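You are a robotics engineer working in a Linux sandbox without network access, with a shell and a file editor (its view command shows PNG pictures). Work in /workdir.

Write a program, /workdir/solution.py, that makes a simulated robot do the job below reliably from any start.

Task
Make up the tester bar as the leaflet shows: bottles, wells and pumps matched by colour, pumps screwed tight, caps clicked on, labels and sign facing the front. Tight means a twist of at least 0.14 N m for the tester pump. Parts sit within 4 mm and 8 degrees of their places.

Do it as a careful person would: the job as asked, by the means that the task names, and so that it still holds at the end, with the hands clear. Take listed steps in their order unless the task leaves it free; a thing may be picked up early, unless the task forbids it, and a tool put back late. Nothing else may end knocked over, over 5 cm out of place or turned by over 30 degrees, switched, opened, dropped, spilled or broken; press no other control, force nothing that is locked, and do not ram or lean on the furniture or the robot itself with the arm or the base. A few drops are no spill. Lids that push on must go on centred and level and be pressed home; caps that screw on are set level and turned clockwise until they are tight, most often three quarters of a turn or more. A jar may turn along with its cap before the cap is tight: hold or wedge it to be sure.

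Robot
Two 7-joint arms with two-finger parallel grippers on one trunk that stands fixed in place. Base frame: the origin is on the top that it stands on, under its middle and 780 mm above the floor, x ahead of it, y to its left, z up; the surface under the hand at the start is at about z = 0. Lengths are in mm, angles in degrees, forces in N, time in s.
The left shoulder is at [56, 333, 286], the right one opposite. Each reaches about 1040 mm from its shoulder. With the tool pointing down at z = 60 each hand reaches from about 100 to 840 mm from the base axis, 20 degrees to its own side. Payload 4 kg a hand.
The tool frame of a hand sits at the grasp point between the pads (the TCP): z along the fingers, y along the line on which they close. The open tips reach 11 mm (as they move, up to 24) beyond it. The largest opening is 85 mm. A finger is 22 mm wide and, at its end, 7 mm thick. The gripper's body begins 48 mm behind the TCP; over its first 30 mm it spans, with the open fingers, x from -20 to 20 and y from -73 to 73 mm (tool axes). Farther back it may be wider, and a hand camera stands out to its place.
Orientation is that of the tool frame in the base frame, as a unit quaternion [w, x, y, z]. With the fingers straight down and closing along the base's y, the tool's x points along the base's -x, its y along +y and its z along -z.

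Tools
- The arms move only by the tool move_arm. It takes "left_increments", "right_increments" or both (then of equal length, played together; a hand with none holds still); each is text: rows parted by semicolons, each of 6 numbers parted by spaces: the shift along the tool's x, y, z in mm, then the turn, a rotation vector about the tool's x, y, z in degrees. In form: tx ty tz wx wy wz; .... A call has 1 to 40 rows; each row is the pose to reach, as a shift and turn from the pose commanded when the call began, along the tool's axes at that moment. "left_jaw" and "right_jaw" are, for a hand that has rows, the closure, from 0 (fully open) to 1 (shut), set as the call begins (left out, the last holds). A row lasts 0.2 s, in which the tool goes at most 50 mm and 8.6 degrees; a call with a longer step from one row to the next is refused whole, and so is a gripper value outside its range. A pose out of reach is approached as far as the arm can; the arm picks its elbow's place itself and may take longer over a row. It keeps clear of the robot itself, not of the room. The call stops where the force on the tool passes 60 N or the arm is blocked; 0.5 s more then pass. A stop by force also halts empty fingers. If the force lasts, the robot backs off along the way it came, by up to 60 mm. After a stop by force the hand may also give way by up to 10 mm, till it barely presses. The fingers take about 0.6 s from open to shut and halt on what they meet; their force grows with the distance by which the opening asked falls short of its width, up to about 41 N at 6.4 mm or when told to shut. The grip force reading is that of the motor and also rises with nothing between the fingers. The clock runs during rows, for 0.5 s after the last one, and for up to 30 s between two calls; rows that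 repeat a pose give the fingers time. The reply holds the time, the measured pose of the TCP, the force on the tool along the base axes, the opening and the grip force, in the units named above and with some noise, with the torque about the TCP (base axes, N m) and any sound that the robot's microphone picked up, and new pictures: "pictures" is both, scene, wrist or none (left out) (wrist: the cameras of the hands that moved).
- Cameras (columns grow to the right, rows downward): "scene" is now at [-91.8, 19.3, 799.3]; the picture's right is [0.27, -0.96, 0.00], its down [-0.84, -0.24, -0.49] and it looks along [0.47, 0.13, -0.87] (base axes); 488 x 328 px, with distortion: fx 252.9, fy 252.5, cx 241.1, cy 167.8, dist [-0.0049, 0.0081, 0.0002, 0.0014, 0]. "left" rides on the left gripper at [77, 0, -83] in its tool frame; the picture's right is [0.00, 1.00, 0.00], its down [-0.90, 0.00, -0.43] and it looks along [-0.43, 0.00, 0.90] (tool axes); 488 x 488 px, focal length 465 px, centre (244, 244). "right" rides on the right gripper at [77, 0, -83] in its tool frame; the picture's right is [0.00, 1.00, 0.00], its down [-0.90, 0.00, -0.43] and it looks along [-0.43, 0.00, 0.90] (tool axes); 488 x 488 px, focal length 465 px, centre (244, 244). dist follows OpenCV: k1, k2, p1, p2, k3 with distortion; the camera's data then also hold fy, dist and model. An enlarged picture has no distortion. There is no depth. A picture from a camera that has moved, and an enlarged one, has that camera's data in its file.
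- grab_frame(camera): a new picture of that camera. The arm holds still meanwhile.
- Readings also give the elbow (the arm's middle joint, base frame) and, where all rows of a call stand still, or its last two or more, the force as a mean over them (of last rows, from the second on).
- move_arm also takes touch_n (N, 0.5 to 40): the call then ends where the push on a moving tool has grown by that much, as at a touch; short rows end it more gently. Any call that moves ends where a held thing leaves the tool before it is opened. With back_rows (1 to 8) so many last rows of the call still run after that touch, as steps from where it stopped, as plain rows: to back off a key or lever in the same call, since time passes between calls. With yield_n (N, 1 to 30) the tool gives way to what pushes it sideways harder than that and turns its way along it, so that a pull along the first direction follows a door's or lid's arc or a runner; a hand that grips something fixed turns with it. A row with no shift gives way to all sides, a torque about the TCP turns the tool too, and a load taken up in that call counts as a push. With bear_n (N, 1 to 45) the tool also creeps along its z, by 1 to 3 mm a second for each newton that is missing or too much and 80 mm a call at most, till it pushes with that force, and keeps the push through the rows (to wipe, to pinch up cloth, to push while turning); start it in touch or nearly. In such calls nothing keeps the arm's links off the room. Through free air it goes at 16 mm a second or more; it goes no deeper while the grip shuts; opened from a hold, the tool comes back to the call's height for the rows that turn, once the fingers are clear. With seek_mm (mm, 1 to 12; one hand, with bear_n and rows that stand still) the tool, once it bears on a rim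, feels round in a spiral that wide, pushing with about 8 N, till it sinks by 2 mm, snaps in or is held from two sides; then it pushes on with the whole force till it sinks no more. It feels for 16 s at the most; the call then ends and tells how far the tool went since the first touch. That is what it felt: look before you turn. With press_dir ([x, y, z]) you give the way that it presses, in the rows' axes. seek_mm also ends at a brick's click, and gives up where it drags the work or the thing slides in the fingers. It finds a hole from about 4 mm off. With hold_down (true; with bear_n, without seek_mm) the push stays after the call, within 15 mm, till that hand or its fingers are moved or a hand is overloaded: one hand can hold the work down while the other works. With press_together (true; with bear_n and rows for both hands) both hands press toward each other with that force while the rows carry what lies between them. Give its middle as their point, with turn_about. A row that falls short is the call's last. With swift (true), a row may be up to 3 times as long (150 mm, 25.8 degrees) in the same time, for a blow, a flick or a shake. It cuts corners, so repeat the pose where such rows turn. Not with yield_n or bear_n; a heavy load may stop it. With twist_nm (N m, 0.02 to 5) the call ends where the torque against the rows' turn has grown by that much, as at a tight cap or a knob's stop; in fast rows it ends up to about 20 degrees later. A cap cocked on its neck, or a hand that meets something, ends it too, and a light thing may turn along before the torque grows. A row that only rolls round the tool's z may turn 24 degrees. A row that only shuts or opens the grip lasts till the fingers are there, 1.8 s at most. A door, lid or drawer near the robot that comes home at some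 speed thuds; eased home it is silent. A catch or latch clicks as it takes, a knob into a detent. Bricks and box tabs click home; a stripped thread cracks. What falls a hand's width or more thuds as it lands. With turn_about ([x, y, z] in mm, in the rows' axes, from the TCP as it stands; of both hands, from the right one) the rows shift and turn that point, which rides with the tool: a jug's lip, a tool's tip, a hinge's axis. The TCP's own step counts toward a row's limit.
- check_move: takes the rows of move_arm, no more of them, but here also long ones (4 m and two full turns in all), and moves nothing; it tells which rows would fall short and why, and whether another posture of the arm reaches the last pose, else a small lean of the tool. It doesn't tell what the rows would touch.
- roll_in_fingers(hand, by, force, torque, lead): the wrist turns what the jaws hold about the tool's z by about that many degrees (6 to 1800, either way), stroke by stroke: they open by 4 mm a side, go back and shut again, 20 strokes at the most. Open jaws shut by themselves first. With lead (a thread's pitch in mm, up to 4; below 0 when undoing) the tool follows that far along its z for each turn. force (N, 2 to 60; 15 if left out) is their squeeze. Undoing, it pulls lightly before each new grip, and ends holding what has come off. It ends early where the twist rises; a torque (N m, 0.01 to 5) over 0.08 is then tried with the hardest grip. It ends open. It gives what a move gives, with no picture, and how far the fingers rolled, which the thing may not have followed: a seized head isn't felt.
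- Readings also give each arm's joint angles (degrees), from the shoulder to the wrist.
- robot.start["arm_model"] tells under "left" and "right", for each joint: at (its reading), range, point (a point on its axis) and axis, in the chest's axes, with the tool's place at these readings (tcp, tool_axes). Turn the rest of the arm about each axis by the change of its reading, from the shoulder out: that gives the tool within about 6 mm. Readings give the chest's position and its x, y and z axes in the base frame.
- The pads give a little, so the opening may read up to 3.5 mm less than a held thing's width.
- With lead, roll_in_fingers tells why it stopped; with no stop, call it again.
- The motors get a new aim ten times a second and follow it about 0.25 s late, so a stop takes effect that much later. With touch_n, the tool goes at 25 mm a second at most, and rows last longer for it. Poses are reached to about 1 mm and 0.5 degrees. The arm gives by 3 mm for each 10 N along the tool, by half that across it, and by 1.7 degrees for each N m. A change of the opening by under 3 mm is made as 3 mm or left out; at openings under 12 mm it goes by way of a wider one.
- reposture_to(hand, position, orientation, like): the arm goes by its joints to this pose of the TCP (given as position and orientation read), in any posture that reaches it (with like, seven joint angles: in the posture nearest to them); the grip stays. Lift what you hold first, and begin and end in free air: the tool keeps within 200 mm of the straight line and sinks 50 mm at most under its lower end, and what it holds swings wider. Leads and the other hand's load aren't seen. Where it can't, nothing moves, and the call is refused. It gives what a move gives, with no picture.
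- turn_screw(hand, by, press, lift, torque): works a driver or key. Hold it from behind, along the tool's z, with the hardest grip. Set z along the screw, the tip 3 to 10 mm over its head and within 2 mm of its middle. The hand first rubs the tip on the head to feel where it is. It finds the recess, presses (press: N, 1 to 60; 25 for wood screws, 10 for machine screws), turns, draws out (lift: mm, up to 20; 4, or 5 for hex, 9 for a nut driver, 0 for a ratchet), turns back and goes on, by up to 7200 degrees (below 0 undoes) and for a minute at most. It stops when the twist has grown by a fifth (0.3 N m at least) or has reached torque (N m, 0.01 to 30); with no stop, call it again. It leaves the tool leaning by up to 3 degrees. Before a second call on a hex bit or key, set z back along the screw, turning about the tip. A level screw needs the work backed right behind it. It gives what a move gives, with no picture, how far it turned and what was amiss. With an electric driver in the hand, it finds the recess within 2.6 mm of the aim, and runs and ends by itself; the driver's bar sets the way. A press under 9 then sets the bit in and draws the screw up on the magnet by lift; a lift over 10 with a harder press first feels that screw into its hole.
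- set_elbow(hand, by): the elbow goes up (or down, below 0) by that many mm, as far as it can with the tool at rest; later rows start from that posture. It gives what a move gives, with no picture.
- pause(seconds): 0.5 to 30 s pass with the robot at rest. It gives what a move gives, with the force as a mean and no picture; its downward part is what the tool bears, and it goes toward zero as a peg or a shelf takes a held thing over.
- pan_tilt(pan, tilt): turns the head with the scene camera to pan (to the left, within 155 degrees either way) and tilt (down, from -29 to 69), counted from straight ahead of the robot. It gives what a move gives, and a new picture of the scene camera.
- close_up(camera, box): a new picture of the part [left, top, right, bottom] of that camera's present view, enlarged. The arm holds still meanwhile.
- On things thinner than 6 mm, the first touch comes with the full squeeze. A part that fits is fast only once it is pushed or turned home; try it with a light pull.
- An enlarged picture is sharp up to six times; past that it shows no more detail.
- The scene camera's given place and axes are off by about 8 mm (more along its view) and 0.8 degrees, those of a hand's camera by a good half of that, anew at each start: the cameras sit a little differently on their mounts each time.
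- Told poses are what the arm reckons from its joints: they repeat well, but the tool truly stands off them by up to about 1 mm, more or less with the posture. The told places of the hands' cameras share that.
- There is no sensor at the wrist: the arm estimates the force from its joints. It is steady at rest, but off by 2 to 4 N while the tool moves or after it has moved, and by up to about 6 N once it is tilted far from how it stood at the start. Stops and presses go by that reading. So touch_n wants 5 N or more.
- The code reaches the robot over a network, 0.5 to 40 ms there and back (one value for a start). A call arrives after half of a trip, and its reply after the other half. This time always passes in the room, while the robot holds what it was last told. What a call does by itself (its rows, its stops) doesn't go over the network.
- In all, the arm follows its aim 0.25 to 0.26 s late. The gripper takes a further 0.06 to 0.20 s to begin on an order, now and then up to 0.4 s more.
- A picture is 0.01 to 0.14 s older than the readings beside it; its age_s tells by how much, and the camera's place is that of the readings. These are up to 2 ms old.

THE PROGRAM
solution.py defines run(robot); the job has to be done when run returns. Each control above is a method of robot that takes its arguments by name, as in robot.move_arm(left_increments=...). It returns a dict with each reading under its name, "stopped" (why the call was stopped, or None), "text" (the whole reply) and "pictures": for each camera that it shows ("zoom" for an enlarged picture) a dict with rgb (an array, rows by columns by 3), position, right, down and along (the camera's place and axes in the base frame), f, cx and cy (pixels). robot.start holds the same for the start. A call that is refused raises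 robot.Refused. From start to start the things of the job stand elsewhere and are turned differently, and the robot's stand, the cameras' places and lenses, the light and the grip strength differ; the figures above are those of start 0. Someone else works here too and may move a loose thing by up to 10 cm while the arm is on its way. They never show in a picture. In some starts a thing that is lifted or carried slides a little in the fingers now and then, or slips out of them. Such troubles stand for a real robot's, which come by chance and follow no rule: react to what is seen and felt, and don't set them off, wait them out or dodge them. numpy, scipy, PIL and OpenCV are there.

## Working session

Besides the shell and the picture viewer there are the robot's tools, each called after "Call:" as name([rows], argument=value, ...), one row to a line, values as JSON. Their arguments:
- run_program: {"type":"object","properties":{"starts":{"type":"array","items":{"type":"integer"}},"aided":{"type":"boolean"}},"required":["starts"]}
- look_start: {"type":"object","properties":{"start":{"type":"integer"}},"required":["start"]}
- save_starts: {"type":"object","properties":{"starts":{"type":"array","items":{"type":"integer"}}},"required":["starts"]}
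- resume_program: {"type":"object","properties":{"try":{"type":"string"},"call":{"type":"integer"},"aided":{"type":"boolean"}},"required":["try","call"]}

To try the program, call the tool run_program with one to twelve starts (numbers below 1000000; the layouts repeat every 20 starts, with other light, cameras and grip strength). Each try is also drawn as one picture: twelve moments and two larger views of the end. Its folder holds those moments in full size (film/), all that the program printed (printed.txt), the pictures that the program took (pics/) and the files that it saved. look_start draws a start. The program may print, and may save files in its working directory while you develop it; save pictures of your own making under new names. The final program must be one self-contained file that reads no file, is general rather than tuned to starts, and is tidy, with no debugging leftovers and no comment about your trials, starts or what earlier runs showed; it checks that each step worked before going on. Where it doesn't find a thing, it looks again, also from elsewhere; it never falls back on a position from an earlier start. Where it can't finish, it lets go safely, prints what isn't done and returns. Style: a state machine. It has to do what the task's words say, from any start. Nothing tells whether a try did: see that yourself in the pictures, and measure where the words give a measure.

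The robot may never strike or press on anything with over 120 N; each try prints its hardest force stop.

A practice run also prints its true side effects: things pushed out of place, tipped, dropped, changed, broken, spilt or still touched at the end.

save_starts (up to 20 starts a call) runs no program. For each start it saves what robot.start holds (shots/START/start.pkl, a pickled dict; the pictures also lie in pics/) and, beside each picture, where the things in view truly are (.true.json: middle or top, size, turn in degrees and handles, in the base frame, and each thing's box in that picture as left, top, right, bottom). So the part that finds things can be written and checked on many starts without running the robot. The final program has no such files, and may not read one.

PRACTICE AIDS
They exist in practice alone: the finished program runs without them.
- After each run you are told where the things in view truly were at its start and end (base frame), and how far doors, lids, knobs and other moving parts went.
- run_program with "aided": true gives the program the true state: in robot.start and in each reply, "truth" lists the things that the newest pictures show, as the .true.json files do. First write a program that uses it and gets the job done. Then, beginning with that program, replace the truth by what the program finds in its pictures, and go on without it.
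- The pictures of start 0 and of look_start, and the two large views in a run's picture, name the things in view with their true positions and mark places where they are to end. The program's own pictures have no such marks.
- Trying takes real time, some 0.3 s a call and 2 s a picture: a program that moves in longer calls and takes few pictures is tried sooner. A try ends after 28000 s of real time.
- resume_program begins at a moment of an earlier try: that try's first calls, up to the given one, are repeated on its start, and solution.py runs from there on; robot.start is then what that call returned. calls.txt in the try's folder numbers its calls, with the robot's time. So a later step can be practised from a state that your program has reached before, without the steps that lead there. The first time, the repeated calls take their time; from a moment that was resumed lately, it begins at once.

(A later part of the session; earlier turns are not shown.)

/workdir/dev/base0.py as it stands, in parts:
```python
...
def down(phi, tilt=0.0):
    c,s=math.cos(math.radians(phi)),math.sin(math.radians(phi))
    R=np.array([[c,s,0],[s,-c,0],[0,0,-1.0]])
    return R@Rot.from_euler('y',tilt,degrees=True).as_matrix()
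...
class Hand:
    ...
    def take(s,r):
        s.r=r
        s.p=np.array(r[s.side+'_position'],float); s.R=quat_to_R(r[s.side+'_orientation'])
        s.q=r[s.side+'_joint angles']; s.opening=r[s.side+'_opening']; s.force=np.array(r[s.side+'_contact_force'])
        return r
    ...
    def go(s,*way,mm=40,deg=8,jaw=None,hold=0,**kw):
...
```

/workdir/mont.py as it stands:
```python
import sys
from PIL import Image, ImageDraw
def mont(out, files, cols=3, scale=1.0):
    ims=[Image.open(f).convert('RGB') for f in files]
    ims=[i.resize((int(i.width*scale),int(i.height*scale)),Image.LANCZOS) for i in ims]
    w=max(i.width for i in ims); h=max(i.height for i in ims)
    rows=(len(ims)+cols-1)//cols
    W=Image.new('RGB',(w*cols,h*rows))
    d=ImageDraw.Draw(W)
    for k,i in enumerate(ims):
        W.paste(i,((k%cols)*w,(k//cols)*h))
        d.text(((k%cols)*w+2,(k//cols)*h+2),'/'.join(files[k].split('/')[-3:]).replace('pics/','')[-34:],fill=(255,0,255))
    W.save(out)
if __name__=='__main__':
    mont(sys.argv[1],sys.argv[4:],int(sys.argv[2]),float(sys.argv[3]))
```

Call:
run_program(starts=[0], aided=true)

```text
start 0: the program ran to its end; ended at 178 s after 75 calls; force stops 0; side effects: none; picture: runs/006_start0/film.png
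truly, at the start (base frame, mm): tester bottle middle [335.0, 615.0, 66.0], turned -82.0 degrees; tester bottle middle [413.0, 610.0, 66.0], turned -104.0 degrees; tester bottle middle [340.0, 525.0, 66.0], turned -70.0 degrees; tester bottle middle [415.0, 522.0, 66.0], turned -96.0 degrees; tester sign middle [245.0, 575.0, 29.0], turned -90.0 degrees; tester pump middle [440.0, -171.0, 79.0], turned -90.0 degrees; dust cap middle [217.0, -168.0, 25.0], turned 180.0 degrees; tester pump middle [370.0, -171.0, 79.0], turned -90.0 degrees; dust cap middle [217.0, -240.0, 25.0], turned 180.0 degrees; tester pump middle [440.0, -241.0, 79.0], turned -90.0 degrees; dust cap middle [281.0, -168.0, 25.0], turned 180.0 degrees; tester pump middle [370.0, -241.0, 79.0], turned -90.0 degrees; dust cap middle [281.0, -240.0, 25.0], turned 180.0 degrees; flip lid middle [655.0, 65.0, 265.0], turned to -0.0 degrees (shut 0.0, open 165.0); flip lid middle [655.0, -107.0, 270.0], turned to -0.0 degrees (shut 0.0, open 165.0); conditioner bottle middle [581.0, 158.0, 161.0], turned -89.0 degrees
truly, at the end (base frame, mm): tester bottle middle [335.0, 615.0, 66.0], turned -82.0 degrees; tester bottle middle [413.0, 610.0, 66.0], turned -104.0 degrees; tester bottle middle [340.0, 525.0, 66.0], turned -70.0 degrees; tester bottle middle [260.0, 152.0, 82.0], turned -90.0 degrees; tester sign middle [245.0, 575.0, 29.0], turned -90.0 degrees; tester pump middle [440.0, -171.0, 79.0], turned -90.0 degrees; dust cap middle [217.0, -168.0, 25.0], turned 180.0 degrees; tester pump middle [370.0, -171.0, 79.0], turned -90.0 degrees; dust cap middle [217.0, -240.0, 25.0], turned 180.0 degrees; tester pump middle [440.0, -241.0, 79.0], turned -90.0 degrees; dust cap middle [260.0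, 152.0, 160.0], turned 120.0 degrees; tester pump middle [260.0, 152.0, 107.0], turned -71.0 degrees; dust cap middle [281.0, -240.0, 25.0], turned 180.0 degrees; kit board middle [345.0, 200.0, 49.0], turned -90.0 degrees; leaflet middle [422.0, 240.0, 133.0], turned -89.0 degrees; tester bar middle [243.0, 270.0, 29.0], turned -90.0 degrees
truly, parts that move: flip lid turns from 0 (shut) to 165 (open) degrees: -0 at the start, -0 to -0 on the way, -0 at the end; flip lid turns from 0 (shut) to 165 (open) degrees: -0 at the start, -0 to -0 on the way, -0 at the end; flip lid turns from 0 (shut) to 165 (open) degrees: -0 at the start, -0 to -0 on the way, -0 at the end; price checker switch slides from 0 (shut) to 14 (open) mm: 0 at the start, 0 to 0 on the way, 0 at the end; flip lid turns from 0 (shut) to 165 (open) degrees: -0 at the start, -0 to -0 on the way, -0 at the end
tool's z of: [210.0, -230.0]"]
push t 170.6 p [259.7 153.2 182.4] F [1.9, -1.3, 11.9] T [-0.05, 0.21, 0.02] op 26.5 gf 19.5 stop None q [65.0, 34.8, -4.0, 81.7, 2.7, 63.1, -9.2]
     ["right joints allow a turn about the tool's z of: [210.0, -230.0]"]
push t 171.9 p [260.2 153.4 182.3] F [0.3, -2.5, 14.9] T [0.26, 0.09, 0.15] op 26.5 gf 19.7 stop None q [65.0, 35.2, -3.9, 81.1, 2.5, 63.9, -9.4]
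     ["right joints allow a turn about the tool's z of: [210.0, -230.0]"]
push t 173.2 p [259.9 153.4 182.2] F [0.6, -2.5, 16.1] T [0.28, 0.06, 0.15] op 26.5 gf 19.6 stop None q [65.0, 35.1, -3.9, 81.2, 2.5, 63.7, -9.5]
     ["right joints allow a turn about the tool's z of: [210.0, -230.0]"]
push t 174.6 p [260.3 153.5 180.9] F [1.6, -2.3, 17.4] T [0.06, 0.37, 0.12] op 26.5 gf 19.4 stop None q [64.9, 35.2, -4.1, 81.3, 2.6, 63.6, -9.0]
     ["right joints allow a turn about the tool's z of: [210.0, -230.0]", 'heard: snap']
     truth {'name': 'tester bottle', 'centre': [260.0, 153.0, 82.0], 'size': [48.0, 32.0, 116.0], 'yaw': -90.0, 'tilt': 0, 'foot_top_z': [24.0, 140.0]}
     truth {'name': 'dust cap', 'centre': [260.0, 153.0, 160.0], 'size': [26.0, 26.0, 34.0], 'yaw': 120.0, 'tilt': 0, 'foot_top_z': [143.0, 177.0]}
     truth {'name': 'tester pump', 'centre': [260.0, 153.0, 107.0], 'size': [30.0, 30.0, 131.0], 'yaw': -71.0, 'tilt': 0, 'foot_top_z': [41.0, 172.0]}
open t 176.6 p [260.3 153.1 181.2] F [1.3, -0.7, -0.3] T [-0.03, 0.19, 0.05] op 46.4 gf 0.1 stop None q [64.9, 35.1, -4.1, 81.3, 2.7, 63.6, -9.0]
     ["right joints allow a turn about the tool's z of: [210.0, -220.0]"]
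     truth {'name': 'tester bottle', 'centre': [260.0, 152.0, 82.0], 'size': [48.0, 32.0, 116.0], 'yaw': -90.0, 'tilt': 0, 'foot_top_z': [24.0, 140.0]}
     truth {'name': 'dust cap', 'centre': [260.0, 152.0, 160.0], 'size': [26.0, 26.0, 34.0], 'yaw': 120.0, 'tilt': 0, 'foot_top_z': [143.0, 177.0]}
     truth {'name': 'tester pump', 'centre': [260.0, 152.0, 107.0], 'size': [30.0, 30.0, 131.0], 'yaw': -71.0, 'tilt': 0, 'foot_top_z': [41.0, 172.0]}
     truth {'name': 'tester bottle', 'centre': [260.0, 152.0, 82.0], 'size': [48.0, 32.0, 116.0], 'yaw': -90.0, 'tilt': 0, 'foot_top_z': [24.0, 140.0]}
     truth {'name': 'dust cap', 'centre': [260.0, 152.0, 160.0], 'size': [26.0, 26.0, 34.0], 'yaw': 120.0, 'tilt': 0, 'foot_top_z': [143.0, 177.0]}
     truth {'name': 'tester pump', 'centre': [260.0, 152.0, 107.0], 'size': [30.0, 30.0, 131.0], 'yaw': -71.0, 'tilt': 0, 'foot_top_z': [41.0, 172.0]}
```

```bash
cd /workdir; R=runs/006_start0; grep -v "^     \[\"[a-z]* joints allow[^,]*,[^,]*\"\]$" $R/printed.txt | sed -e "s/'size': [^]]*\], //; s/'name': //; s/ q \[.*//; s/'foot_top_z'/z/" | cut -c1-330; F=($(ls $R/pics/*.png)); python3 mont.py pics/a.png 5 0.7 ${F[@]:3:25}
```

```text
down t 13.6 p [415.7 521.6  95.5] F [1.3, -0.6, 4.4] T [0.0, 0.25, 0.11] op 50.3 gf 0.1 stop None
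     truth {'tester bottle', 'centre': [415.0, 522.0, 66.0], 'yaw': -96.0, 'tilt': 0, z: [8.0, 124.0]}
grip t 15.6 p [415.6 521.6  95.7] F [0.9, -0.7, 4.0] T [0.01, 0.21, 0.12] op 30.8 gf 39.6 stop None
     truth {'tester bottle', 'centre': [416.0, 522.0, 66.0], 'yaw': -96.0, 'tilt': 0, z: [8.0, 124.0]}
lift t 17.8 p [415.  521.7 245.6] F [1.0, -1.7, 0.0] T [0.19, 0.1, -0.05] op 30.8 gf 39.8 stop None
     truth {'tester bottle', 'centre': [415.0, 522.0, 216.0], 'yaw': -96.0, 'tilt': 0, z: [158.0, 274.0]}
carry t 23.1 p [261.4 152.2 150.4] F [1.3, -2.5, 1.2] T [0.21, 0.14, -0.08] op 30.8 gf 39.7 stop None
     truth {'tester bottle', 'centre': [261.0, 153.0, 121.0], 'yaw': -90.0, 'tilt': 1, z: [63.0, 179.0]}
corr t 24.3 p [259.8 153.4 144.9] F [1.6, -2.9, 1.5] T [0.34, 0.25, -0.01] op 30.8 gf 39.7 stop None
STOP stopped in row 13 (left hand): the force on the tool changed by as much as was asked; the commanded pose now lies on the row's line, as far along as the tool got
in t 27.5 p [260.3 153.3 111.7] F [0.5, -2.4, 2.9] T [0.34, 0.08, 0.07] op 30.8 gf 40.3 stop stopped in row 13 (left hand): the force on the tool changed by as much as was asked; the commanded pose now lies on the row's line, as far along as the tool got
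     ["left joints allow a turn about the tool's z of: [360.0, -140.0]", "stopped in row 13 (left hand): the force on the tool changed by as much as was asked; the commanded pose now lies on the row's line, as far along as the tool got"]
     truth {'tester bottle', 'centre': [260.0, 153.0, 82.0], 'yaw': -90.0, 'tilt': 0, z: [24.0, 140.0]}
open t 29.3 p [260.2 153.3 111.7] F [0.4, -2.9, 2.6] T [0.35, 0.14, 0.06] op 50.3 gf 0.1 stop None
     truth {'tester bottle', 'centre': [260.0, 153.0, 82.0], 'yaw': -90.0, 'tilt': 0, z: [24.0, 140.0]}
     truth {'tester bottle', 'centre': [260.0, 153.0, 82.0], 'yaw': -90.0, 'tilt': 0, z: [24.0, 140.0]}
     truth {'tester bottle', 'centre': [260.0, 153.0, 82.0], 'yaw': -90.0, 'tilt': 0, z: [24.0, 140.0]}
down t 44.0 p [ 370.9 -240.6  123. ] F [0.9, -1.0, 0.8] T [0.18, 0.05, 0.11] op 49.9 gf 0.0 stop None
     truth {'tester bottle', 'centre': [260.0, 153.0, 82.0], 'yaw': -90.0, 'tilt': 0, z: [24.0, 140.0]}
     truth {'tester pump', 'centre': [370.0, -241.0, 79.0], 'yaw': -90.0, 'tilt': 0, z: [13.0, 144.0]}
grip t 45.9 p [ 370.9 -240.6  122.9] F [0.9, -1.0, 0.8] T [0.19, 0.06, 0.12] op 30.0 gf 40.8 stop None
     truth {'tester bottle', 'centre': [260.0, 153.0, 82.0], 'yaw': -90.0, 'tilt': 0, z: [24.0, 140.0]}
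     truth {'tester pump', 'centre': [370.0, -241.0, 79.0], 'yaw': -90.0, 'tilt': 0, z: [13.0, 144.0]}
lift t 48.7 p [ 369.9 -240.7  230.2] F [1.8, -2.0, -1.9] T [0.36, 0.17, 0.03] op 30.0 gf 40.7 stop None
     truth {'tester bottle', 'centre': [260.0, 153.0, 82.0], 'yaw': -90.0, 'tilt': 0, z: [24.0, 140.0]}
     truth {'tester pump', 'centre': [369.0, -241.0, 186.0], 'yaw': -90.0, 'tilt': 0, z: [121.0, 252.0]}
carry t 53.0 p [260.2 152.5 260.5] F [0.4, -2.7, -1.0] T [0.26, -0.04, 0.06] op 30.0 gf 40.1 stop None
     truth {'tester bottle', 'centre': [260.0, 153.0, 82.0], 'yaw': -90.0, 'tilt': 0, z: [24.0, 140.0]}
     truth {'tester pump', 'centre': [260.0, 152.0, 216.0], 'yaw': -60.0, 'tilt': 0, z: [151.0, 282.0]}
corr t 54.2 p [260.2 152.3 255.2] F [0.2, -0.9, 1.7] T [0.22, 0.02, 0.1] op 30.0 gf 41.2 stop None
in t 57.4 p [260.5 153.3 170.1] F [1.1, -1.4, 1.5] T [0.03, 0.16, 0.11] op 30.0 gf 40.5 stop None
     truth {'tester bottle', 'centre': [260.0, 153.0, 82.0], 'yaw': -90.0, 'tilt': 0, z: [24.0, 140.0]}
     truth {'tester pump', 'centre': [260.0, 152.0, 126.0], 'yaw': -60.0, 'tilt': 0, z: [60.0, 191.0]}
STOP stopped in row 11 (right hand): the force on the tool changed by as much as was asked; the commanded pose now lies on the row's line, as far along as the tool got
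in t 60.0 p [260.  153.7 164.3] F [1.6, -0.8, 0.6] T [-0.02, 0.26, 0.18] op 30.0 gf 40.5 stop stopped in row 11 (right hand): the force on the tool changed by as much as was asked; the commanded pose now lies on the row's line, as far along as the tool got
     ["right joints allow a turn about the tool's z of: [210.0, -230.0]", "stopped in row 11 (right hand): the force on the tool changed by as much as was asked; the commanded pose now lies on the row's line, as far along as the tool got"]
     truth {'tester bottle', 'centre': [260.0, 153.0, 82.0], 'yaw': -90.0, 'tilt': 0, z: [24.0, 140.0]}
     truth {'tester pump', 'centre': [260.0, 152.0, 120.0], 'yaw': -60.0, 'tilt': 0, z: [55.0, 186.0]}
rest t 61.6 p [260.1 153.7 164.8] F [1.5, -1.0, 0.8] T [-0.02, 0.25, 0.2] op 30.0 gf 40.8 stop None
roll t 84.2 p [259.5 153.4 163. ] F [1.5, -1.6, -0.7] T [0.07, 0.04, 0.06] op 44.9 gf 0.0 stop None
     ['fingers rolled: 360.0', 'strokes: 3']
     truth {'tester bottle', 'centre': [260.0, 152.0, 82.0], 'yaw': -93.0, 'tilt': 0, z: [24.0, 140.0]}
     truth {'tester pump', 'centre': [260.0, 152.0, 110.0], 'yaw': -61.0, 'tilt': 0, z: [45.0, 176.0]}
roll t 115.9 p [260.  153.1 160.1] F [1.0, -1.4, 0.0] T [0.24, 0.05, 0.23] op 44.9 gf 0.0 stop None
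     ['fingers rolled: 360.0', 'strokes: 3']
     truth {'tester bottle', 'centre': [260.0, 152.0, 82.0], 'yaw': -94.0, 'tilt': 0, z: [24.0, 140.0]}
     truth {'tester pump', 'centre': [260.0, 152.0, 107.0], 'yaw': -61.0, 'tilt': 0, z: [41.0, 172.0]}
roll t 136.7 p [260.  152.6 160.2] F [-0.2, -1.4, -1.1] T [0.24, -0.12, 0.25] op 44.9 gf 0.0 stop the twist at the wrist rose to the torque asked for
     ['fingers rolled: 2.0', 'strokes: 2', 'stopped: the twist at the wrist rose to the torque asked for']
     truth {'tester bottle', 'centre': [260.0, 153.0, 82.0], 'yaw': -90.0, 'tilt': 0, z: [24.0, 140.0]}
     truth {'tester pump', 'centre': [260.0, 153.0, 107.0], 'yaw': -71.0, 'tilt': 0, z: [41.0, 172.0]}
     truth {'tester bottle', 'centre': [260.0, 153.0, 82.0], 'yaw': -90.0, 'tilt': 0, z: [24.0, 140.0]}
     truth {'tester pump', 'centre': [260.0, 153.0, 107.0], 'yaw': -71.0, 'tilt': 0, z: [41.0, 172.0]}
     truth {'tester bottle', 'centre': [260.0, 153.0, 82.0], 'yaw': -90.0, 'tilt': 0, z: [24.0, 140.0]}
     truth {'tester pump', 'centre': [260.0, 153.0, 107.0], 'yaw': -71.0, 'tilt': 0, z: [41.0, 172.0]}
STOP stopped in row 7 (right hand): the force on the tool changed by as much as was asked; the commanded pose now lies on the row's line, as far along as the tool got
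down t 150.6 p [ 279.2 -168.    47. ] F [-2.3, -1.1, 3.3] T [0.33, -0.24, 0.21] op 45.6 gf 0.1 stop stopped in row 7 (right hand): the force on the tool changed by as much as was asked; the commanded pose now lies on the row's line, as far along as the tool got
     ["right joints allow a turn about the tool's z of: [340.0, -170.0]", "stopped in row 7 (right hand): the force on the tool changed by as much as was asked; the commanded pose now lies on the row's line, as far along as the tool got"]
     truth {'tester bottle', 'centre': [260.0, 153.0, 82.0], 'yaw': -90.0, 'tilt': 0, z: [24.0, 140.0]}
     truth {'dust cap', 'centre': [217.0, -168.0, 25.0], 'yaw': 180.0, 'tilt': 0, z: [8.0, 42.0]}
     truth {'dust cap', 'centre': [281.0, -168.0, 25.0], 'yaw': 180.0, 'tilt': 0, z: [8.0, 42.0]}
     truth {'tester pump', 'centre': [260.0, 153.0, 107.0], 'yaw': -71.0, 'tilt': 0, z: [41.0, 172.0]}
grip t 152.4 p [ 280.7 -167.4   46. ] F [0.2, -0.8, -0.1] T [0.13, 0.0, 0.14] op 26.5 gf 19.9 stop None
     truth {'tester bottle', 'centre': [260.0, 153.0, 82.0], 'yaw': -90.0, 'tilt': 0, z: [24.0, 140.0]}
     truth {'dust cap', 'centre': [217.0, -168.0, 25.0], 'yaw': 180.0, 'tilt': 0, z: [8.0, 42.0]}
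     truth {'dust cap', 'centre': [281.0, -168.0, 25.0], 'yaw': 180.0, 'tilt': 1, z: [8.0, 42.0]}
     truth {'tester pump', 'centre': [260.0, 153.0, 107.0], 'yaw': -71.0, 'tilt': 0, z: [41.0, 172.0]}
lift t 157.8 p [259.7 153.1 230. ] F [0.9, -2.1, 1.0] T [0.17, 0.06, 0.14] op 26.5 gf 19.1 stop None
     truth {'tester bottle', 'centre': [260.0, 153.0, 82.0], 'yaw': -90.0, 'tilt': 0, z: [24.0, 140.0]}
     truth {'dust cap', 'centre': [259.0, 153.0, 209.0], 'yaw': 120.0, 'tilt': 1, z: [191.0, 226.0]}
     truth {'tester pump', 'centre': [260.0, 153.0, 107.0], 'yaw': -71.0, 'tilt': 0, z: [41.0, 172.0]}
corr t 158.9 p [259.4 152.8 209.3] F [1.3, 0.2, 0.4] T [-0.12, 0.22, 0.21] op 26.5 gf 19.3 stop None
     truth {'tester bottle', 'centre': [260.0, 153.0, 82.0], 'yaw': -90.0, 'tilt': 0, z: [24.0, 140.0]}
     truth {'dust cap', 'centre': [259.0, 152.0, 188.0], 'yaw': 120.0, 'tilt': 1, z: [171.0, 205.0]}
     truth {'tester pump', 'centre': [260.0, 153.0, 107.0], 'yaw': -71.0, 'tilt': 0, z: [41.0, 172.0]}
STOP stopped in row 22 (right hand): the force on the tool changed by as much as was asked; the commanded pose now lies on the row's line, as far along as the tool got
in t 163.9 p [260.2 153.2 182.7] F [0.5, -1.9, 1.2] T [0.18, 0.18, 0.08] op 26.5 gf 19.1 stop stopped in row 22 (right hand): the force on the tool changed by as much as was asked; the commanded pose now lies on the row's line, as far along as the tool got
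     ["right joints allow a turn about the tool's z of: [210.0, -230.0]", "stopped in row 22 (right hand): the force on the tool changed by as much as was asked; the commanded pose now lies on the row's line, as far along as the tool got"]
     truth {'tester bottle', 'centre': [260.0, 153.0, 82.0], 'yaw': -90.0, 'tilt': 0, z: [24.0, 140.0]}
     truth {'dust cap', 'centre': [260.0, 153.0, 162.0], 'yaw': 120.0, 'tilt': 1, z: [144.0, 179.0]}
     truth {'tester pump', 'centre': [260.0, 153.0, 107.0], 'yaw': -71.0, 'tilt': 0, z: [41.0, 172.0]}
push t 165.2 p [260.1 153.  182.6] F [0.2, -1.5, 4.6] T [0.01, 0.06, 0.22] op 26.5 gf 19.8 stop None
push t 166.6 p [259.7 153.3 182.5] F [0.7, -1.6, 5.8] T [0.0, 0.07, 0.19] op 26.5 gf 19.1 stop None
push t 167.9 p [260.6 153.4 182.5] F [-0.6, -0.4, 7.0] T [-0.08, 0.01, 0.1] op 26.5 gf 20.0 stop None
push t 169.2 p [260.3 153.3 182.4] F [0.2, -0.3, 10.2] T [-0.15, 0.15, 0.09] op 26.5 gf 19.1 stop None
push t 170.6 p [259.7 153.2 182.4] F [1.9, -1.3, 11.9] T [-0.05, 0.21, 0.02] op 26.5 gf 19.5 stop None
push t 171.9 p [260.2 153.4 182.3] F [0.3, -2.5, 14.9] T [0.26, 0.09, 0.15] op 26.5 gf 19.7 stop None
push t 173.2 p [259.9 153.4 182.2] F [0.6, -2.5, 16.1] T [0.28, 0.06, 0.15] op 26.5 gf 19.6 stop None
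push t 174.6 p [260.3 153.5 180.9] F [1.6, -2.3, 17.4] T [0.06, 0.37, 0.12] op 26.5 gf 19.4 stop None
     ["right joints allow a turn about the tool's z of: [210.0, -230.0]", 'heard: snap']
     truth {'tester bottle', 'centre': [260.0, 153.0, 82.0], 'yaw': -90.0, 'tilt': 0, z: [24.0, 140.0]}
     truth {'dust cap', 'centre': [260.0, 153.0, 160.0], 'yaw': 120.0, 'tilt': 0, z: [143.0, 177.0]}
     truth {'tester pump', 'centre': [260.0, 153.0, 107.0], 'yaw': -71.0, 'tilt': 0, z: [41.0, 172.0]}
open t 176.6 p [260.3 153.1 181.2] F [1.3, -0.7, -0.3] T [-0.03, 0.19, 0.05] op 46.4 gf 0.1 stop None
     truth {'tester bottle', 'centre': [260.0, 152.0, 82.0], 'yaw': -90.0, 'tilt': 0, z: [24.0, 140.0]}
     truth {'dust cap', 'centre': [260.0, 152.0, 160.0], 'yaw': 120.0, 'tilt': 0, z: [143.0, 177.0]}
     truth {'tester pump', 'centre': [260.0, 152.0, 107.0], 'yaw': -71.0, 'tilt': 0, z: [41.0, 172.0]}
     truth {'tester bottle', 'centre': [260.0, 152.0, 82.0], 'yaw': -90.0, 'tilt': 0, z: [24.0, 140.0]}
     truth {'dust cap', 'centre': [260.0, 152.0, 160.0], 'yaw': 120.0, 'tilt': 0, z: [143.0, 177.0]}
     truth {'tester pump', 'centre': [260.0, 152.0, 107.0], 'yaw': -71.0, 'tilt': 0, z: [41.0, 172.0]}
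```

View /workdir/pics/a.png

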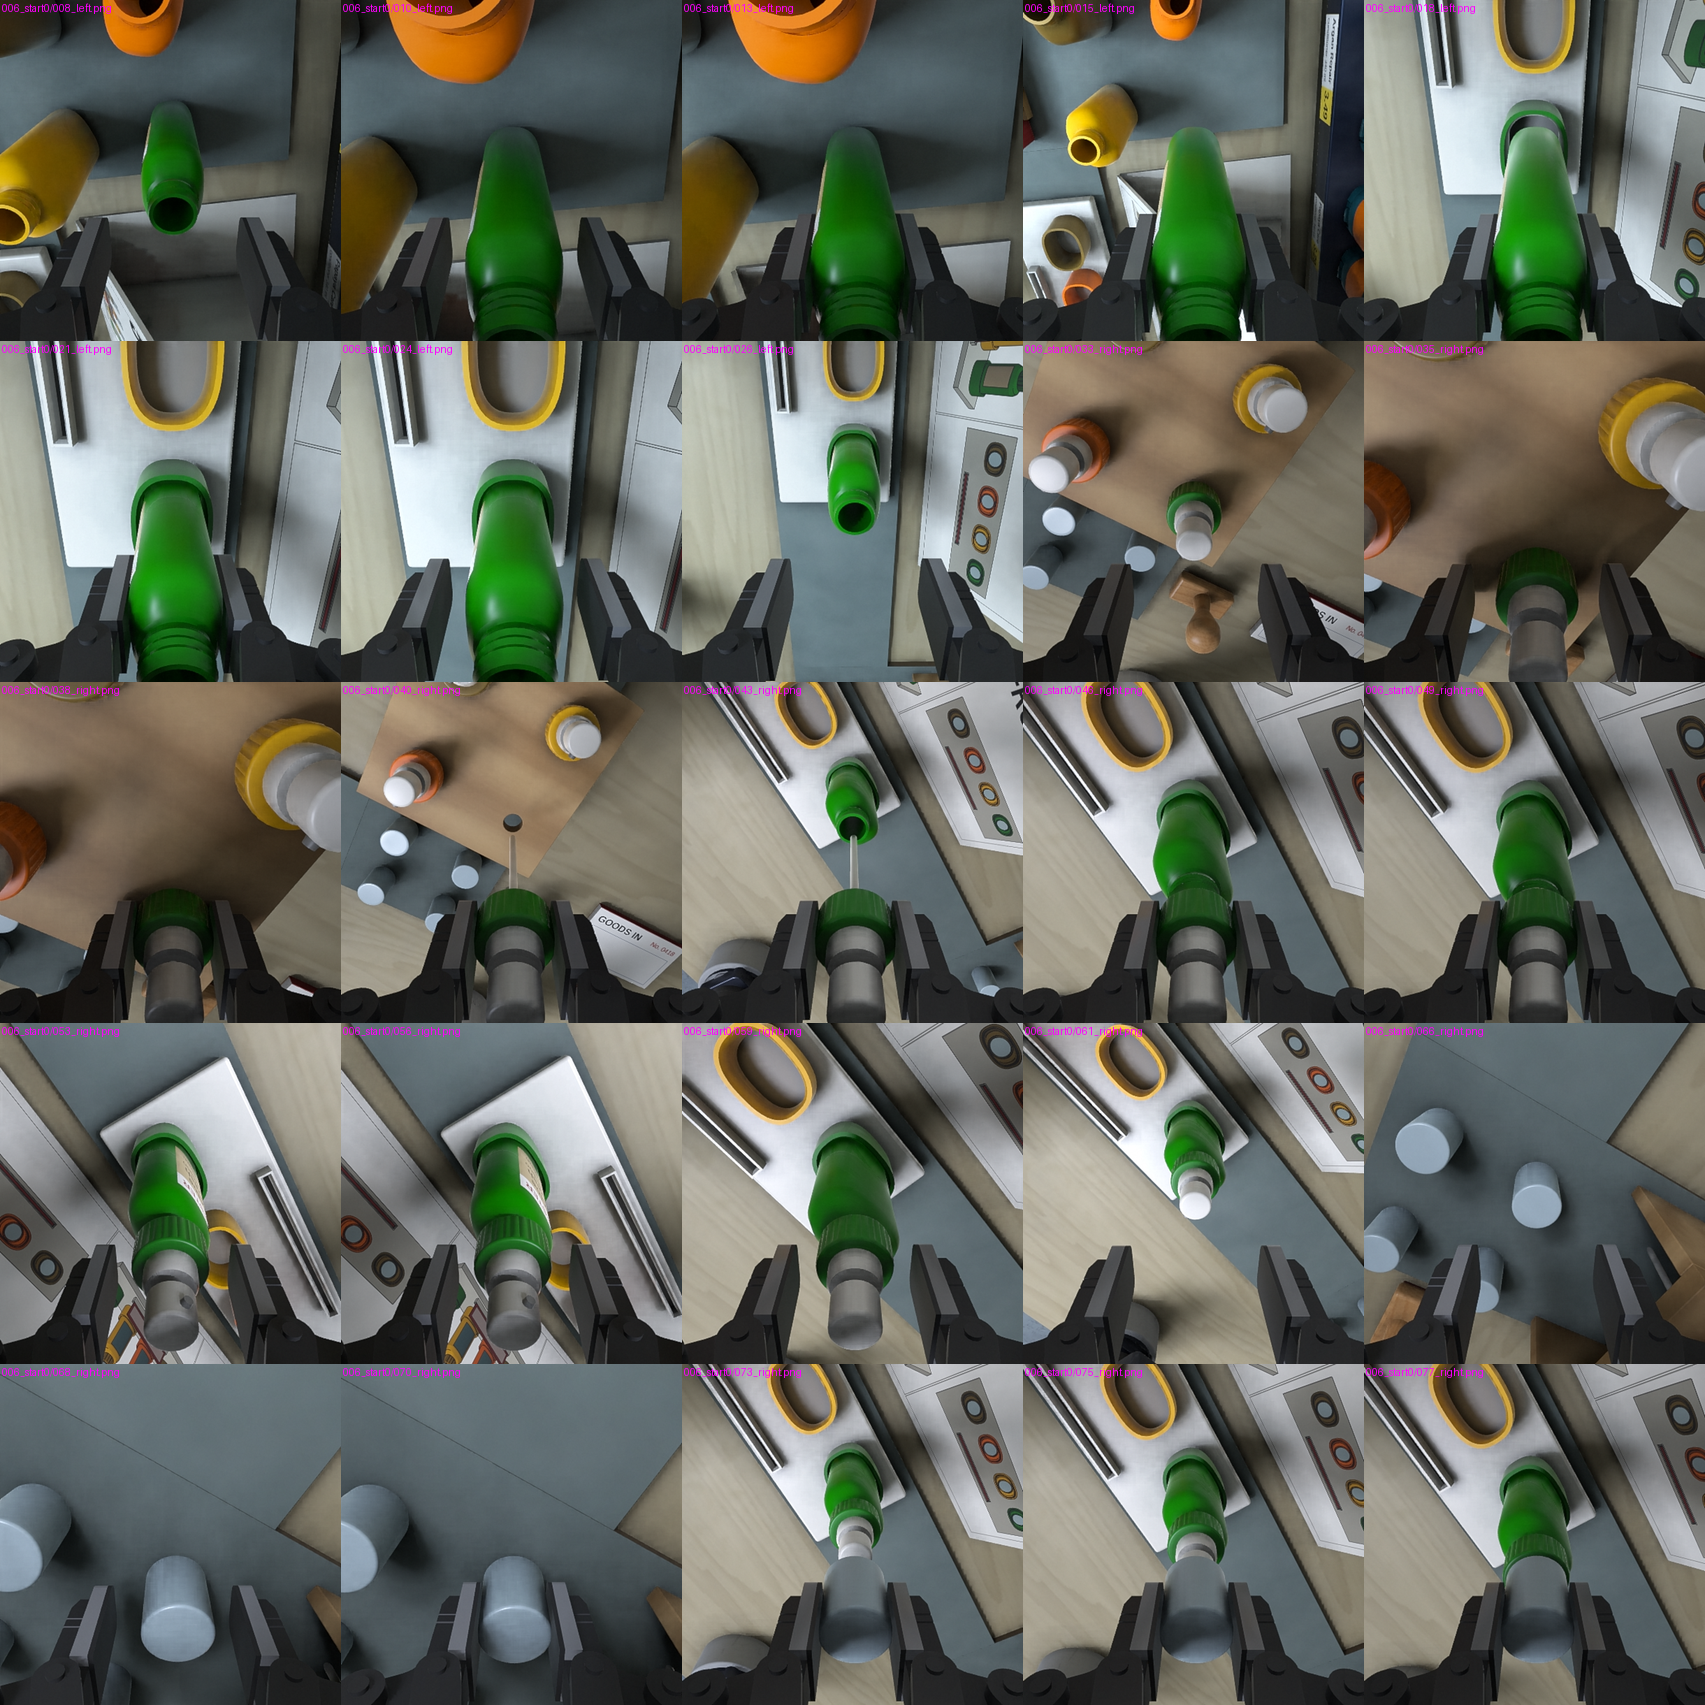

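```bash
cd /workdir; sed -n 34,52p runs/006_start0/calls.txt | cut -c1-150; cat > dev/ex4.py <<'EOF'
def show(tag,H,r):
    s=H.side
    print(tag,'t',r['clock'],'p',H.p,'F',r[s+'_contact_force'],'T',r[s+'_wrist_torque'],'op',H.opening,'gf',r[s+'_grip_force'],'phi %.1f'%math.degrees(math.atan2(H.R[1,0],H.R[0,0])), (r['stopped'] or '')[:70])
    extra=[l for l in r['text'].split('\n') if not l.startswith(('left','right','chest','head','clock','stopped'))]
    if extra: print('    ',extra)
def truth(H,r=None):
    r=r or H.robot.grab_frame(camera=H.side)
    print('     ',[(t['name'][7:],t['foot_top_z'],t['centre'][:2],t['yaw'],t['tilt']) for t in r['truth'] if t['name'] in('tester bottle','tester pump') and np.linalg.norm(np.array(t['centre'][:2])-H.p[:2])<30])
def jaw(w): return 1-w/85
def run(robot):
    R=Hand(robot,'right'); show('start',R,robot.start); print(list(robot.start))
    for k in range(2):
        show('in',R,R.go(([260,153.8,150],down(60)),touch_n=6,mm=1)); truth(R)
    show('open',R,R.go((R.p,None),jaw=jaw(44),hold=3)); truth(R)
    R.go(([260,153.5,156],down(120)),hold=1)
    for k in range(6):
        show('grip',R,R.go((R.p,None),jaw=1,hold=3))
        r=R.go((R.p+[0,0,-1],down(0)),deg=6,twist_nm=0.15); show('turn',R,r); truth(R)
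        if r['stopped']: break
        R.go((R.p,None),jaw=jaw(44),hold=2); R.go(([260,153.5,R.p[2]],down(120)),deg=20)
    for k in range(14):
        ph=math.degrees(math.atan2(R.R[1,0],R.R[0,0]))
        r=R.go((R.p,down(ph-3)),deg=1,hold=3); show('more',R,r)
        if k%3==0 or 'heard' in r['text']: truth(R)
EOF
cat dev/base0.py dev/ex4.py > solution.py
```

```text
34 53.1 s grab_frame
35 54.2 s move_arm
36 57.4 s move_arm
37 57.4 s grab_frame
38 60.0 s move_arm
39 60.1 s grab_frame
40 61.6 s pause
41 84.2 s roll_in_fingers
42 84.2 s grab_frame
43 115.9 s roll_in_fingers
44 115.9 s grab_frame
45 136.7 s roll_in_fingers
46 136.8 s grab_frame
47 137.8 s move_arm
48 137.9 s grab_frame
49 139.6 s move_arm
50 145.2 s reposture_to
51 147.1 s move_arm
52 147.1 s grab_frame
```

Call:
resume_program(try="006_start0", call=36, aided=true)

```text
start 0: the program ran to its end; ended at 100 s after 29 calls; force stops 0; side effects: pump green is still touched; picture: runs/007_start0/film.png
truly, at the start (base frame, mm): tester bottle middle [335.0, 615.0, 66.0], turned -82.0 degrees; tester bottle middle [413.0, 610.0, 66.0], turned -104.0 degrees; tester bottle middle [340.0, 525.0, 66.0], turned -70.0 degrees; tester bottle middle [415.0, 522.0, 66.0], turned -96.0 degrees; tester sign middle [245.0, 575.0, 29.0], turned -90.0 degrees; tester pump middle [440.0, -171.0, 79.0], turned -90.0 degrees; dust cap middle [217.0, -168.0, 25.0], turned 180.0 degrees; tester pump middle [370.0, -171.0, 79.0], turned -90.0 degrees; dust cap middle [217.0, -240.0, 25.0], turned 180.0 degrees; tester pump middle [440.0, -241.0, 79.0], turned -90.0 degrees; dust cap middle [281.0, -168.0, 25.0], turned 180.0 degrees; tester pump middle [370.0, -241.0, 79.0], turned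 -90.0 degrees; dust cap middle [281.0, -240.0, 25.0], turned 180.0 degrees; flip lid middle [655.0, 65.0, 265.0], turned to -0.0 degrees (shut 0.0, open 165.0); flip lid middle [655.0, -107.0, 270.0], turned to -0.0 degrees (shut 0.0, open 165.0); conditioner bottle middle [581.0, 158.0, 161.0], turned -89.0 degrees
truly, at the end (base frame, mm): tester bottle middle [335.0, 615.0, 66.0], turned -82.0 degrees; tester bottle middle [413.0, 610.0, 66.0], turned -104.0 degrees; tester bottle middle [340.0, 525.0, 66.0], turned -70.0 degrees; tester bottle middle [260.0, 152.0, 82.0], turned -94.0 degrees; tester sign middle [245.0, 575.0, 29.0], turned -90.0 degrees; tester pump middle [440.0, -171.0, 79.0], turned -90.0 degrees; dust cap middle [217.0, -168.0, 25.0], turned 180.0 degrees; tester pump middle [370.0, -171.0, 79.0], turned -90.0 degrees; dust cap middle [217.0, -240.0, 25.0], turned 180.0 degrees; tester pump middle [440.0, -241.0, 79.0], turned -90.0 degrees; dust cap middle [281.0, -168.0, 25.0], turned 180.0 degrees; tester pump middle [260.0, 153.0, 111.0], turned -150.0 degrees; dust cap middle [281.0, -240.0, 25.0], turned 180.0 degrees; kit board middle [345.0, 200.0, 49.0], turned -90.0 degrees; tester bar middle [243.0, 270.0, 29.0], turned -90.0 degrees; leaflet middle [422.0, 240.0, 133.0], turned -89.0 degrees
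truly, parts that move: flip lid turns from 0 (shut) to 165 (open) degrees: -0 at the start, -0 to -0 on the way, -0 at the end; flip lid turns from 0 (shut) to 165 (open) degrees: -0 at the start, -0 to -0 on the way, -0 at the end; flip lid turns from 0 (shut) to 165 (open) degrees: -0 at the start, -0 to -0 on the way, -0 at the end; price checker switch slides from 0 (shut) to 14 (open) mm: 0 at the start, 0 to 0 on the way, 0 at the end; flip lid turns from 0 (shut) to 165 (open) degrees: -0 at the start, -0 to -0 on the way, -0 at the end; flip lid turns from 0 (shut) to 165 (open) degrees: 0 at the start, 0 to 0 on the way, 0 at the end; flip lid turns from 0 (shut) to 165 (open) degrees: 0 at the start, 0 to 0 on the way, 0 at the end
0, 153.0], -60.0, 0)]
grip t 69.0 p [259.6 153.4 156.1] F [0.6, -1.0, 0.1] T [0.02, 0.06, 0.04] op 29.6 gf 40.7 phi 119.7 
STOP stopped in row 10 (right hand): the torque grew by the amount asked; the commanded pose is now the measured one
turn t 72.6 p [259.6 153.3 155.7] F [0.4, 0.1, -1.3] T [0.02, 0.11, 0.08] op 29.6 gf 40.9 phi 71.6 stopped in row 10 (right hand): the torque grew by the amount asked; t
      [('bottle', [24.0, 140.0], [259.0, 153.0], -89.0, 0), ('pump', [46.0, 177.0], [259.0, 153.0], -108.0, 0)]
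more t 74.6 p [260.8 153.3 155.8] F [0.3, -0.7, 1.3] T [0.04, 0.13, 0.12] op 29.6 gf 40.6 phi 68.8 
      [('bottle', [24.0, 140.0], [260.0, 153.0], -92.0, 0), ('pump', [46.0, 177.0], [260.0, 153.0], -111.0, 0)]
more t 76.6 p [260.6 153.4 155.8] F [1.0, -0.6, -0.5] T [0.09, 0.2, 0.18] op 29.6 gf 40.7 phi 66.0 
more t 78.5 p [260.9 153.3 155.8] F [1.0, -1.2, -0.8] T [0.26, -0.02, 0.15] op 29.6 gf 41.2 phi 62.8 
more t 80.4 p [260.5 153.5 155.7] F [0.2, -0.8, -0.1] T [0.13, -0.04, 0.06] op 29.6 gf 40.9 phi 59.9 
      [('bottle', [24.0, 140.0], [260.0, 153.0], -94.0, 0), ('pump', [46.0, 177.0], [260.0, 153.0], -120.0, 0)]
more t 82.4 p [260.5 153.4 155.7] F [-0.4, -1.9, -0.5] T [0.27, -0.02, 0.17] op 29.6 gf 40.7 phi 56.9 
more t 84.3 p [260.6 153.3 155.7] F [-0.3, -1.0, 0.8] T [0.14, -0.19, 0.21] op 29.6 gf 40.9 phi 54.0 
more t 86.3 p [260.4 153.5 155.7] F [1.2, -1.8, 0.0] T [0.53, -0.15, 0.21] op 29.6 gf 40.7 phi 50.8 
      [('bottle', [24.0, 140.0], [260.0, 153.0], -94.0, 0), ('pump', [45.0, 177.0], [260.0, 153.0], -129.0, 0)]
more t 88.2 p [260.7 153.3 155.6] F [1.0, -1.5, -0.4] T [0.21, -0.06, 0.19] op 29.6 gf 41.2 phi 47.8 
more t 90.2 p [260.5 153.3 155.6] F [1.2, -1.1, 0.4] T [0.0, 0.08, 0.09] op 29.6 gf 40.9 phi 44.8 
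more t 92.1 p [260.6 153.2 155.6] F [-0.1, -1.2, 0.2] T [0.21, -0.07, 0.24] op 29.6 gf 41.1 phi 41.7 
      [('bottle', [24.0, 140.0], [260.0, 153.0], -94.0, 0), ('pump', [45.0, 176.0], [260.0, 153.0], -138.0, 0)]
more t 94.1 p [261.  152.9 155.6] F [-0.7, -1.0, 0.7] T [0.22, -0.24, 0.11] op 29.6 gf 40.8 phi 38.9 
more t 96.0 p [261.  152.9 155.5] F [0.2, -0.7, 0.7] T [0.06, -0.03, 0.13] op 29.6 gf 40.9 phi 35.7 
more t 97.9 p [260.7 153.1 155.5] F [-0.4, -1.3, 0.6] T [0.1, -0.07, 0.13] op 29.6 gf 40.9 phi 32.8 
      [('bottle', [24.0, 140.0], [260.0, 153.0], -94.0, 0), ('pump', [45.0, 176.0], [260.0, 153.0], -147.0, 0)]
more t 99.9 p [260.7 153.  155.5] F [0.2, -2.0, -1.0] T [0.32, 0.12, 0.13] op 29.6 gf 40.6 phi 29.7
```

```bash
cd /workdir; head -14 runs/007_start0/printed.txt | cut -c1-420
```

```text
start t 57.4 p [260.6 153.6 170. ] F [1.1, -1.4, 1.5] T [0.03, 0.16, 0.11] op 30.0 gf 40.9 phi 60.0 
['stopped', 'text', 'clock', 'left_position', 'left_orientation', 'left_contact_force', 'left_mean force', 'left_wrist_torque', 'left_opening', 'left_grip_force', 'left_joint angles', 'left_elbow', 'right_position', 'right_orientation', 'right_contact_force', 'right_mean force', 'right_wrist_torque', 'right_opening', 'right_grip_force', 'right_joint angles', 'right_elbow', "right joints allow a turn about the tool's 
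STOP stopped in row 11 (right hand): the force on the tool changed by as much as was asked; the commanded pose now lies on the row's line, as far along as the tool got
in t 60.0 p [260.3 153.7 164.6] F [1.1, -1.1, 0.5] T [0.0, 0.19, 0.09] op 30.0 gf 40.7 phi 60.0 stopped in row 11 (right hand): the force on the tool changed by as mu
      [('bottle', [24.0, 140.0], [260.0, 153.0], -90.0, 0), ('pump', [55.0, 186.0], [260.0, 152.0], -60.0, 0)]
STOP stopped in row 14 (right hand): the force on the tool changed by as much as was asked; the commanded pose now lies on the row's line, as far along as the tool got
in t 63.4 p [260.1 153.7 155.9] F [0.9, -1.6, 2.0] T [0.09, 0.16, 0.16] op 30.0 gf 40.9 phi 60.0 stopped in row 14 (right hand): the force on the tool changed by as mu
      [('bottle', [24.0, 140.0], [260.0, 153.0], -90.0, 0), ('pump', [46.0, 177.0], [260.0, 153.0], -60.0, 0)]
open t 64.9 p [260.1 153.7 155.9] F [1.0, -1.5, 1.6] T [0.09, 0.16, 0.16] op 43.7 gf 0.1 phi 60.0 
      [('bottle', [24.0, 140.0], [260.0, 153.0], -90.0, 0), ('pump', [46.0, 177.0], [260.0, 153.0], -60.0, 0)]
grip t 69.0 p [259.6 153.4 156.1] F [0.6, -1.0, 0.1] T [0.02, 0.06, 0.04] op 29.6 gf 40.7 phi 119.7 
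STOP stopped in row 10 (right hand): the torque grew by the amount asked; the commanded pose is now the measured one
turn t 72.6 p [259.6 153.3 155.7] F [0.4, 0.1, -1.3] T [0.02, 0.11, 0.08] op 29.6 gf 40.9 phi 71.6 stopped in row 10 (right hand): the torque grew by the amount asked; t
      [('bottle', [24.0, 140.0], [259.0, 153.0], -89.0, 0), ('pump', [46.0, 177.0], [259.0, 153.0], -108.0, 0)]
```

```bash
cd /workdir; python3 - <<'EOF'
s=open('dev/ex4.py').read()
s=s[:s.index('def run(')]+'''
def run(robot):
    R=Hand(robot,'right'); show('start',R,robot.start)
    for k in range(2):
        show('in',R,R.go(([260,153.8,150],down(60)),touch_n=6,mm=1))
    truth(R)
    r=R.take(robot.roll_in_fingers(hand='right',by=1080,force=15,torque=0.2,lead=3)); show('roll',R,r); truth(R)
    r=R.take(robot.roll_in_fingers(hand='right',by=60,force=15,torque=0.2,lead=3)); show('roll',R,r); truth(R)
    def mv(row,**k): return R.take(robot.move_arm(right_increments=row,**k))
    show('grip',R,mv('0 0 0 0 0 0;'*3+'0 0 0 0 0 0',right_jaw=1))
    for k in range(26):
        r=mv('0 0 0 0 0 1;0 0 0 0 0 2;0 0 0 0 0 2;0 0 0 0 0 2;0 0 0 0 0 2'); show('more',R,r); print('        q',R.q)
        if k%3==0 or 'heard' in r['text']: truth(R)
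        if r['right_wrist_torque'][2]>1.5: break
    show('open',R,mv('0 0 0 0 0 0;'*3+'0 0 0 0 0 0',right_jaw=.45)); truth(R)
'''
open('dev/ex5.py','w').write(s)
EOF
cat dev/base0.py dev/ex5.py > solution.py
```

```text
(no output)
```

Call:
resume_program(try="006_start0", call=36, aided=true)

```text
start 0: the program ran to its end; ended at 163 s after 45 calls; force stops 0; side effects: none; picture: runs/008_start0/film.png
truly, at the start (base frame, mm): tester bottle middle [335.0, 615.0, 66.0], turned -82.0 degrees; tester bottle middle [413.0, 610.0, 66.0], turned -104.0 degrees; tester bottle middle [340.0, 525.0, 66.0], turned -70.0 degrees; tester bottle middle [415.0, 522.0, 66.0], turned -96.0 degrees; tester sign middle [245.0, 575.0, 29.0], turned -90.0 degrees; tester pump middle [440.0, -171.0, 79.0], turned -90.0 degrees; dust cap middle [217.0, -168.0, 25.0], turned 180.0 degrees; tester pump middle [370.0, -171.0, 79.0], turned -90.0 degrees; dust cap middle [217.0, -240.0, 25.0], turned 180.0 degrees; tester pump middle [440.0, -241.0, 79.0], turned -90.0 degrees; dust cap middle [281.0, -168.0, 25.0], turned 180.0 degrees; tester pump middle [370.0, -241.0, 79.0], turned -90.0 degrees; dust cap middle [281.0, -240.0, 25.0], turned 180.0 degrees; flip lid middle [655.0, 65.0, 265.0], turned to -0.0 degrees (shut 0.0, open 165.0); flip lid middle [655.0, -107.0, 270.0], turned to -0.0 degrees (shut 0.0, open 165.0); conditioner bottle middle [581.0, 158.0, 161.0], turned -89.0 degrees
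truly, at the end (base frame, mm): tester bottle middle [335.0, 615.0, 66.0], turned -82.0 degrees; tester bottle middle [413.0, 610.0, 66.0], turned -104.0 degrees; tester bottle middle [340.0, 525.0, 66.0], turned -70.0 degrees; tester bottle middle [260.0, 153.0, 82.0], turned -94.0 degrees; tester sign middle [245.0, 575.0, 29.0], turned -90.0 degrees; dust cap middle [217.0, -168.0, 25.0], turned 180.0 degrees; dust cap middle [217.0, -240.0, 25.0], turned 180.0 degrees; dust cap middle [281.0, -168.0, 25.0], turned 180.0 degrees; tester pump middle [260.0, 153.0, 107.0], turned 117.0 degrees; kit board middle [345.0, 200.0, 49.0], turned -90.0 degrees; tester bar middle [243.0, 270.0, 29.0], turned -90.0 degrees; leaflet middle [422.0, 240.0, 133.0], turned -89.0 degrees; conditioner bottle middle [581.0, 158.0, 161.0], turned -89.0 degrees; conditioner bottle middle [578.0, 247.0, 161.0], turned -86.0 degrees; conditioner bottle middle [577.0, 335.0, 161.0], turned -90.0 degrees; conditioner bottle middle [655.0, 163.0, 161.0], turned -88.0 degrees
truly, parts that move: flip lid turns from 0 (shut) to 165 (open) degrees: -0 at the start, -0 to -0 on the way, -0 at the end; flip lid turns from 0 (shut) to 165 (open) degrees: -0 at the start, -0 to -0 on the way, -0 at the end
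0.64] op 30.0 gf 40.7 phi -101.9 
        q [84.3, 38.1, 28.7, 85.9, -20.5, 60.2, -152.6]
more t 145.3 p [260.2 153.  152. ] F [0.4, -1.5, 1.3] T [0.25, -0.02, 0.53] op 30.0 gf 40.4 phi -103.6 
        q [84.4, 38.2, 29.2, 85.7, -20.8, 60.5, -154.2]
      [('bottle', [24.0, 140.0], [260.0, 152.0], -94.0, 0), ('pump', [41.0, 172.0], [260.0, 152.0], 116.0, 0)]
more t 146.9 p [260.3 153.  151.9] F [2.1, -1.5, 0.5] T [0.36, 0.13, 0.39] op 30.0 gf 40.9 phi -105.9 
        q [84.6, 38.3, 29.6, 85.8, -21.3, 60.6, -155.9]
more t 148.4 p [260.3 152.9 151.9] F [0.5, -1.4, 0.5] T [0.2, -0.21, 0.52] op 29.6 gf 40.8 phi -108.2 
        q [85.0, 38.5, 30.2, 85.7, -21.7, 60.9, -157.9]
more t 150.0 p [260.3 152.9 151.9] F [1.4, -1.6, 0.9] T [0.18, -0.16, 0.3] op 29.6 gf 40.9 phi -110.2 
        q [85.3, 38.6, 30.8, 85.6, -22.0, 61.1, -159.8]
      [('bottle', [24.0, 140.0], [260.0, 152.0], -94.0, 0), ('pump', [41.0, 172.0], [260.0, 152.0], 116.0, 0)]
more t 151.5 p [260.  152.9 151.9] F [0.9, -2.3, 0.2] T [0.27, 0.1, 0.52] op 29.6 gf 41.2 phi -111.9 
        q [85.7, 38.6, 31.3, 85.8, -22.2, 61.0, -161.3]
more t 153.1 p [260.1 152.8 151.9] F [1.3, -0.9, -0.3] T [0.16, 0.19, 0.5] op 29.6 gf 40.6 phi -113.9 
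        q [85.9, 38.6, 31.7, 85.9, -22.6, 61.0, -162.9]
more t 154.6 p [260.2 153.  151.8] F [1.4, -2.0, 0.0] T [0.13, 0.07, 0.63] op 29.6 gf 40.7 phi -116.0 
        q [86.3, 38.8, 32.3, 85.8, -22.9, 61.1, -164.8]
      [('bottle', [24.0, 140.0], [260.0, 152.0], -94.0, 0), ('pump', [41.0, 172.0], [260.0, 152.0], 116.0, 0)]
more t 156.2 p [260.2 153.  151.8] F [1.5, -1.3, -0.2] T [0.0, -0.16, 0.83] op 29.6 gf 40.7 phi -117.8 
        q [86.5, 38.7, 32.7, 86.1, -23.4, 60.9, -166.2]
more t 157.7 p [259.9 152.9 151.8] F [3.2, -0.9, 0.6] T [0.12, -0.01, 0.77] op 29.6 gf 41.0 phi -119.6 
        q [87.0, 38.8, 33.3, 86.2, -23.5, 60.9, -167.9]
more t 159.2 p [260.  152.8 151.8] F [0.7, 0.3, -0.7] T [-0.07, -0.1, 0.78] op 29.6 gf 40.9 phi -121.6 
        q [89.1, 39.8, 37.4, 86.1, -26.6, 62.2, -167.5]
      [('bottle', [24.0, 140.0], [260.0, 152.0], -94.0, 0), ('pump', [41.0, 172.0], [260.0, 152.0], 116.0, 0)]
more t 160.8 p [260.3 152.9 151.8] F [0.9, -2.0, 0.5] T [0.21, -0.09, 0.59] op 30.0 gf 40.6 phi -123.7 
        q [90.4, 40.3, 40.1, 86.3, -28.6, 62.7, -167.9]
open t 162.5 p [259.4 152.9 151.7] F [1.7, -0.3, 0.6] T [0.12, 0.32, 0.02] op 46.8 gf 0.1 phi -124.7 
      [('bottle', [24.0, 140.0], [260.0, 153.0], -94.0, 0), ('pump', [41.0, 172.0], [260.0, 153.0], 117.0, 0)]
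```

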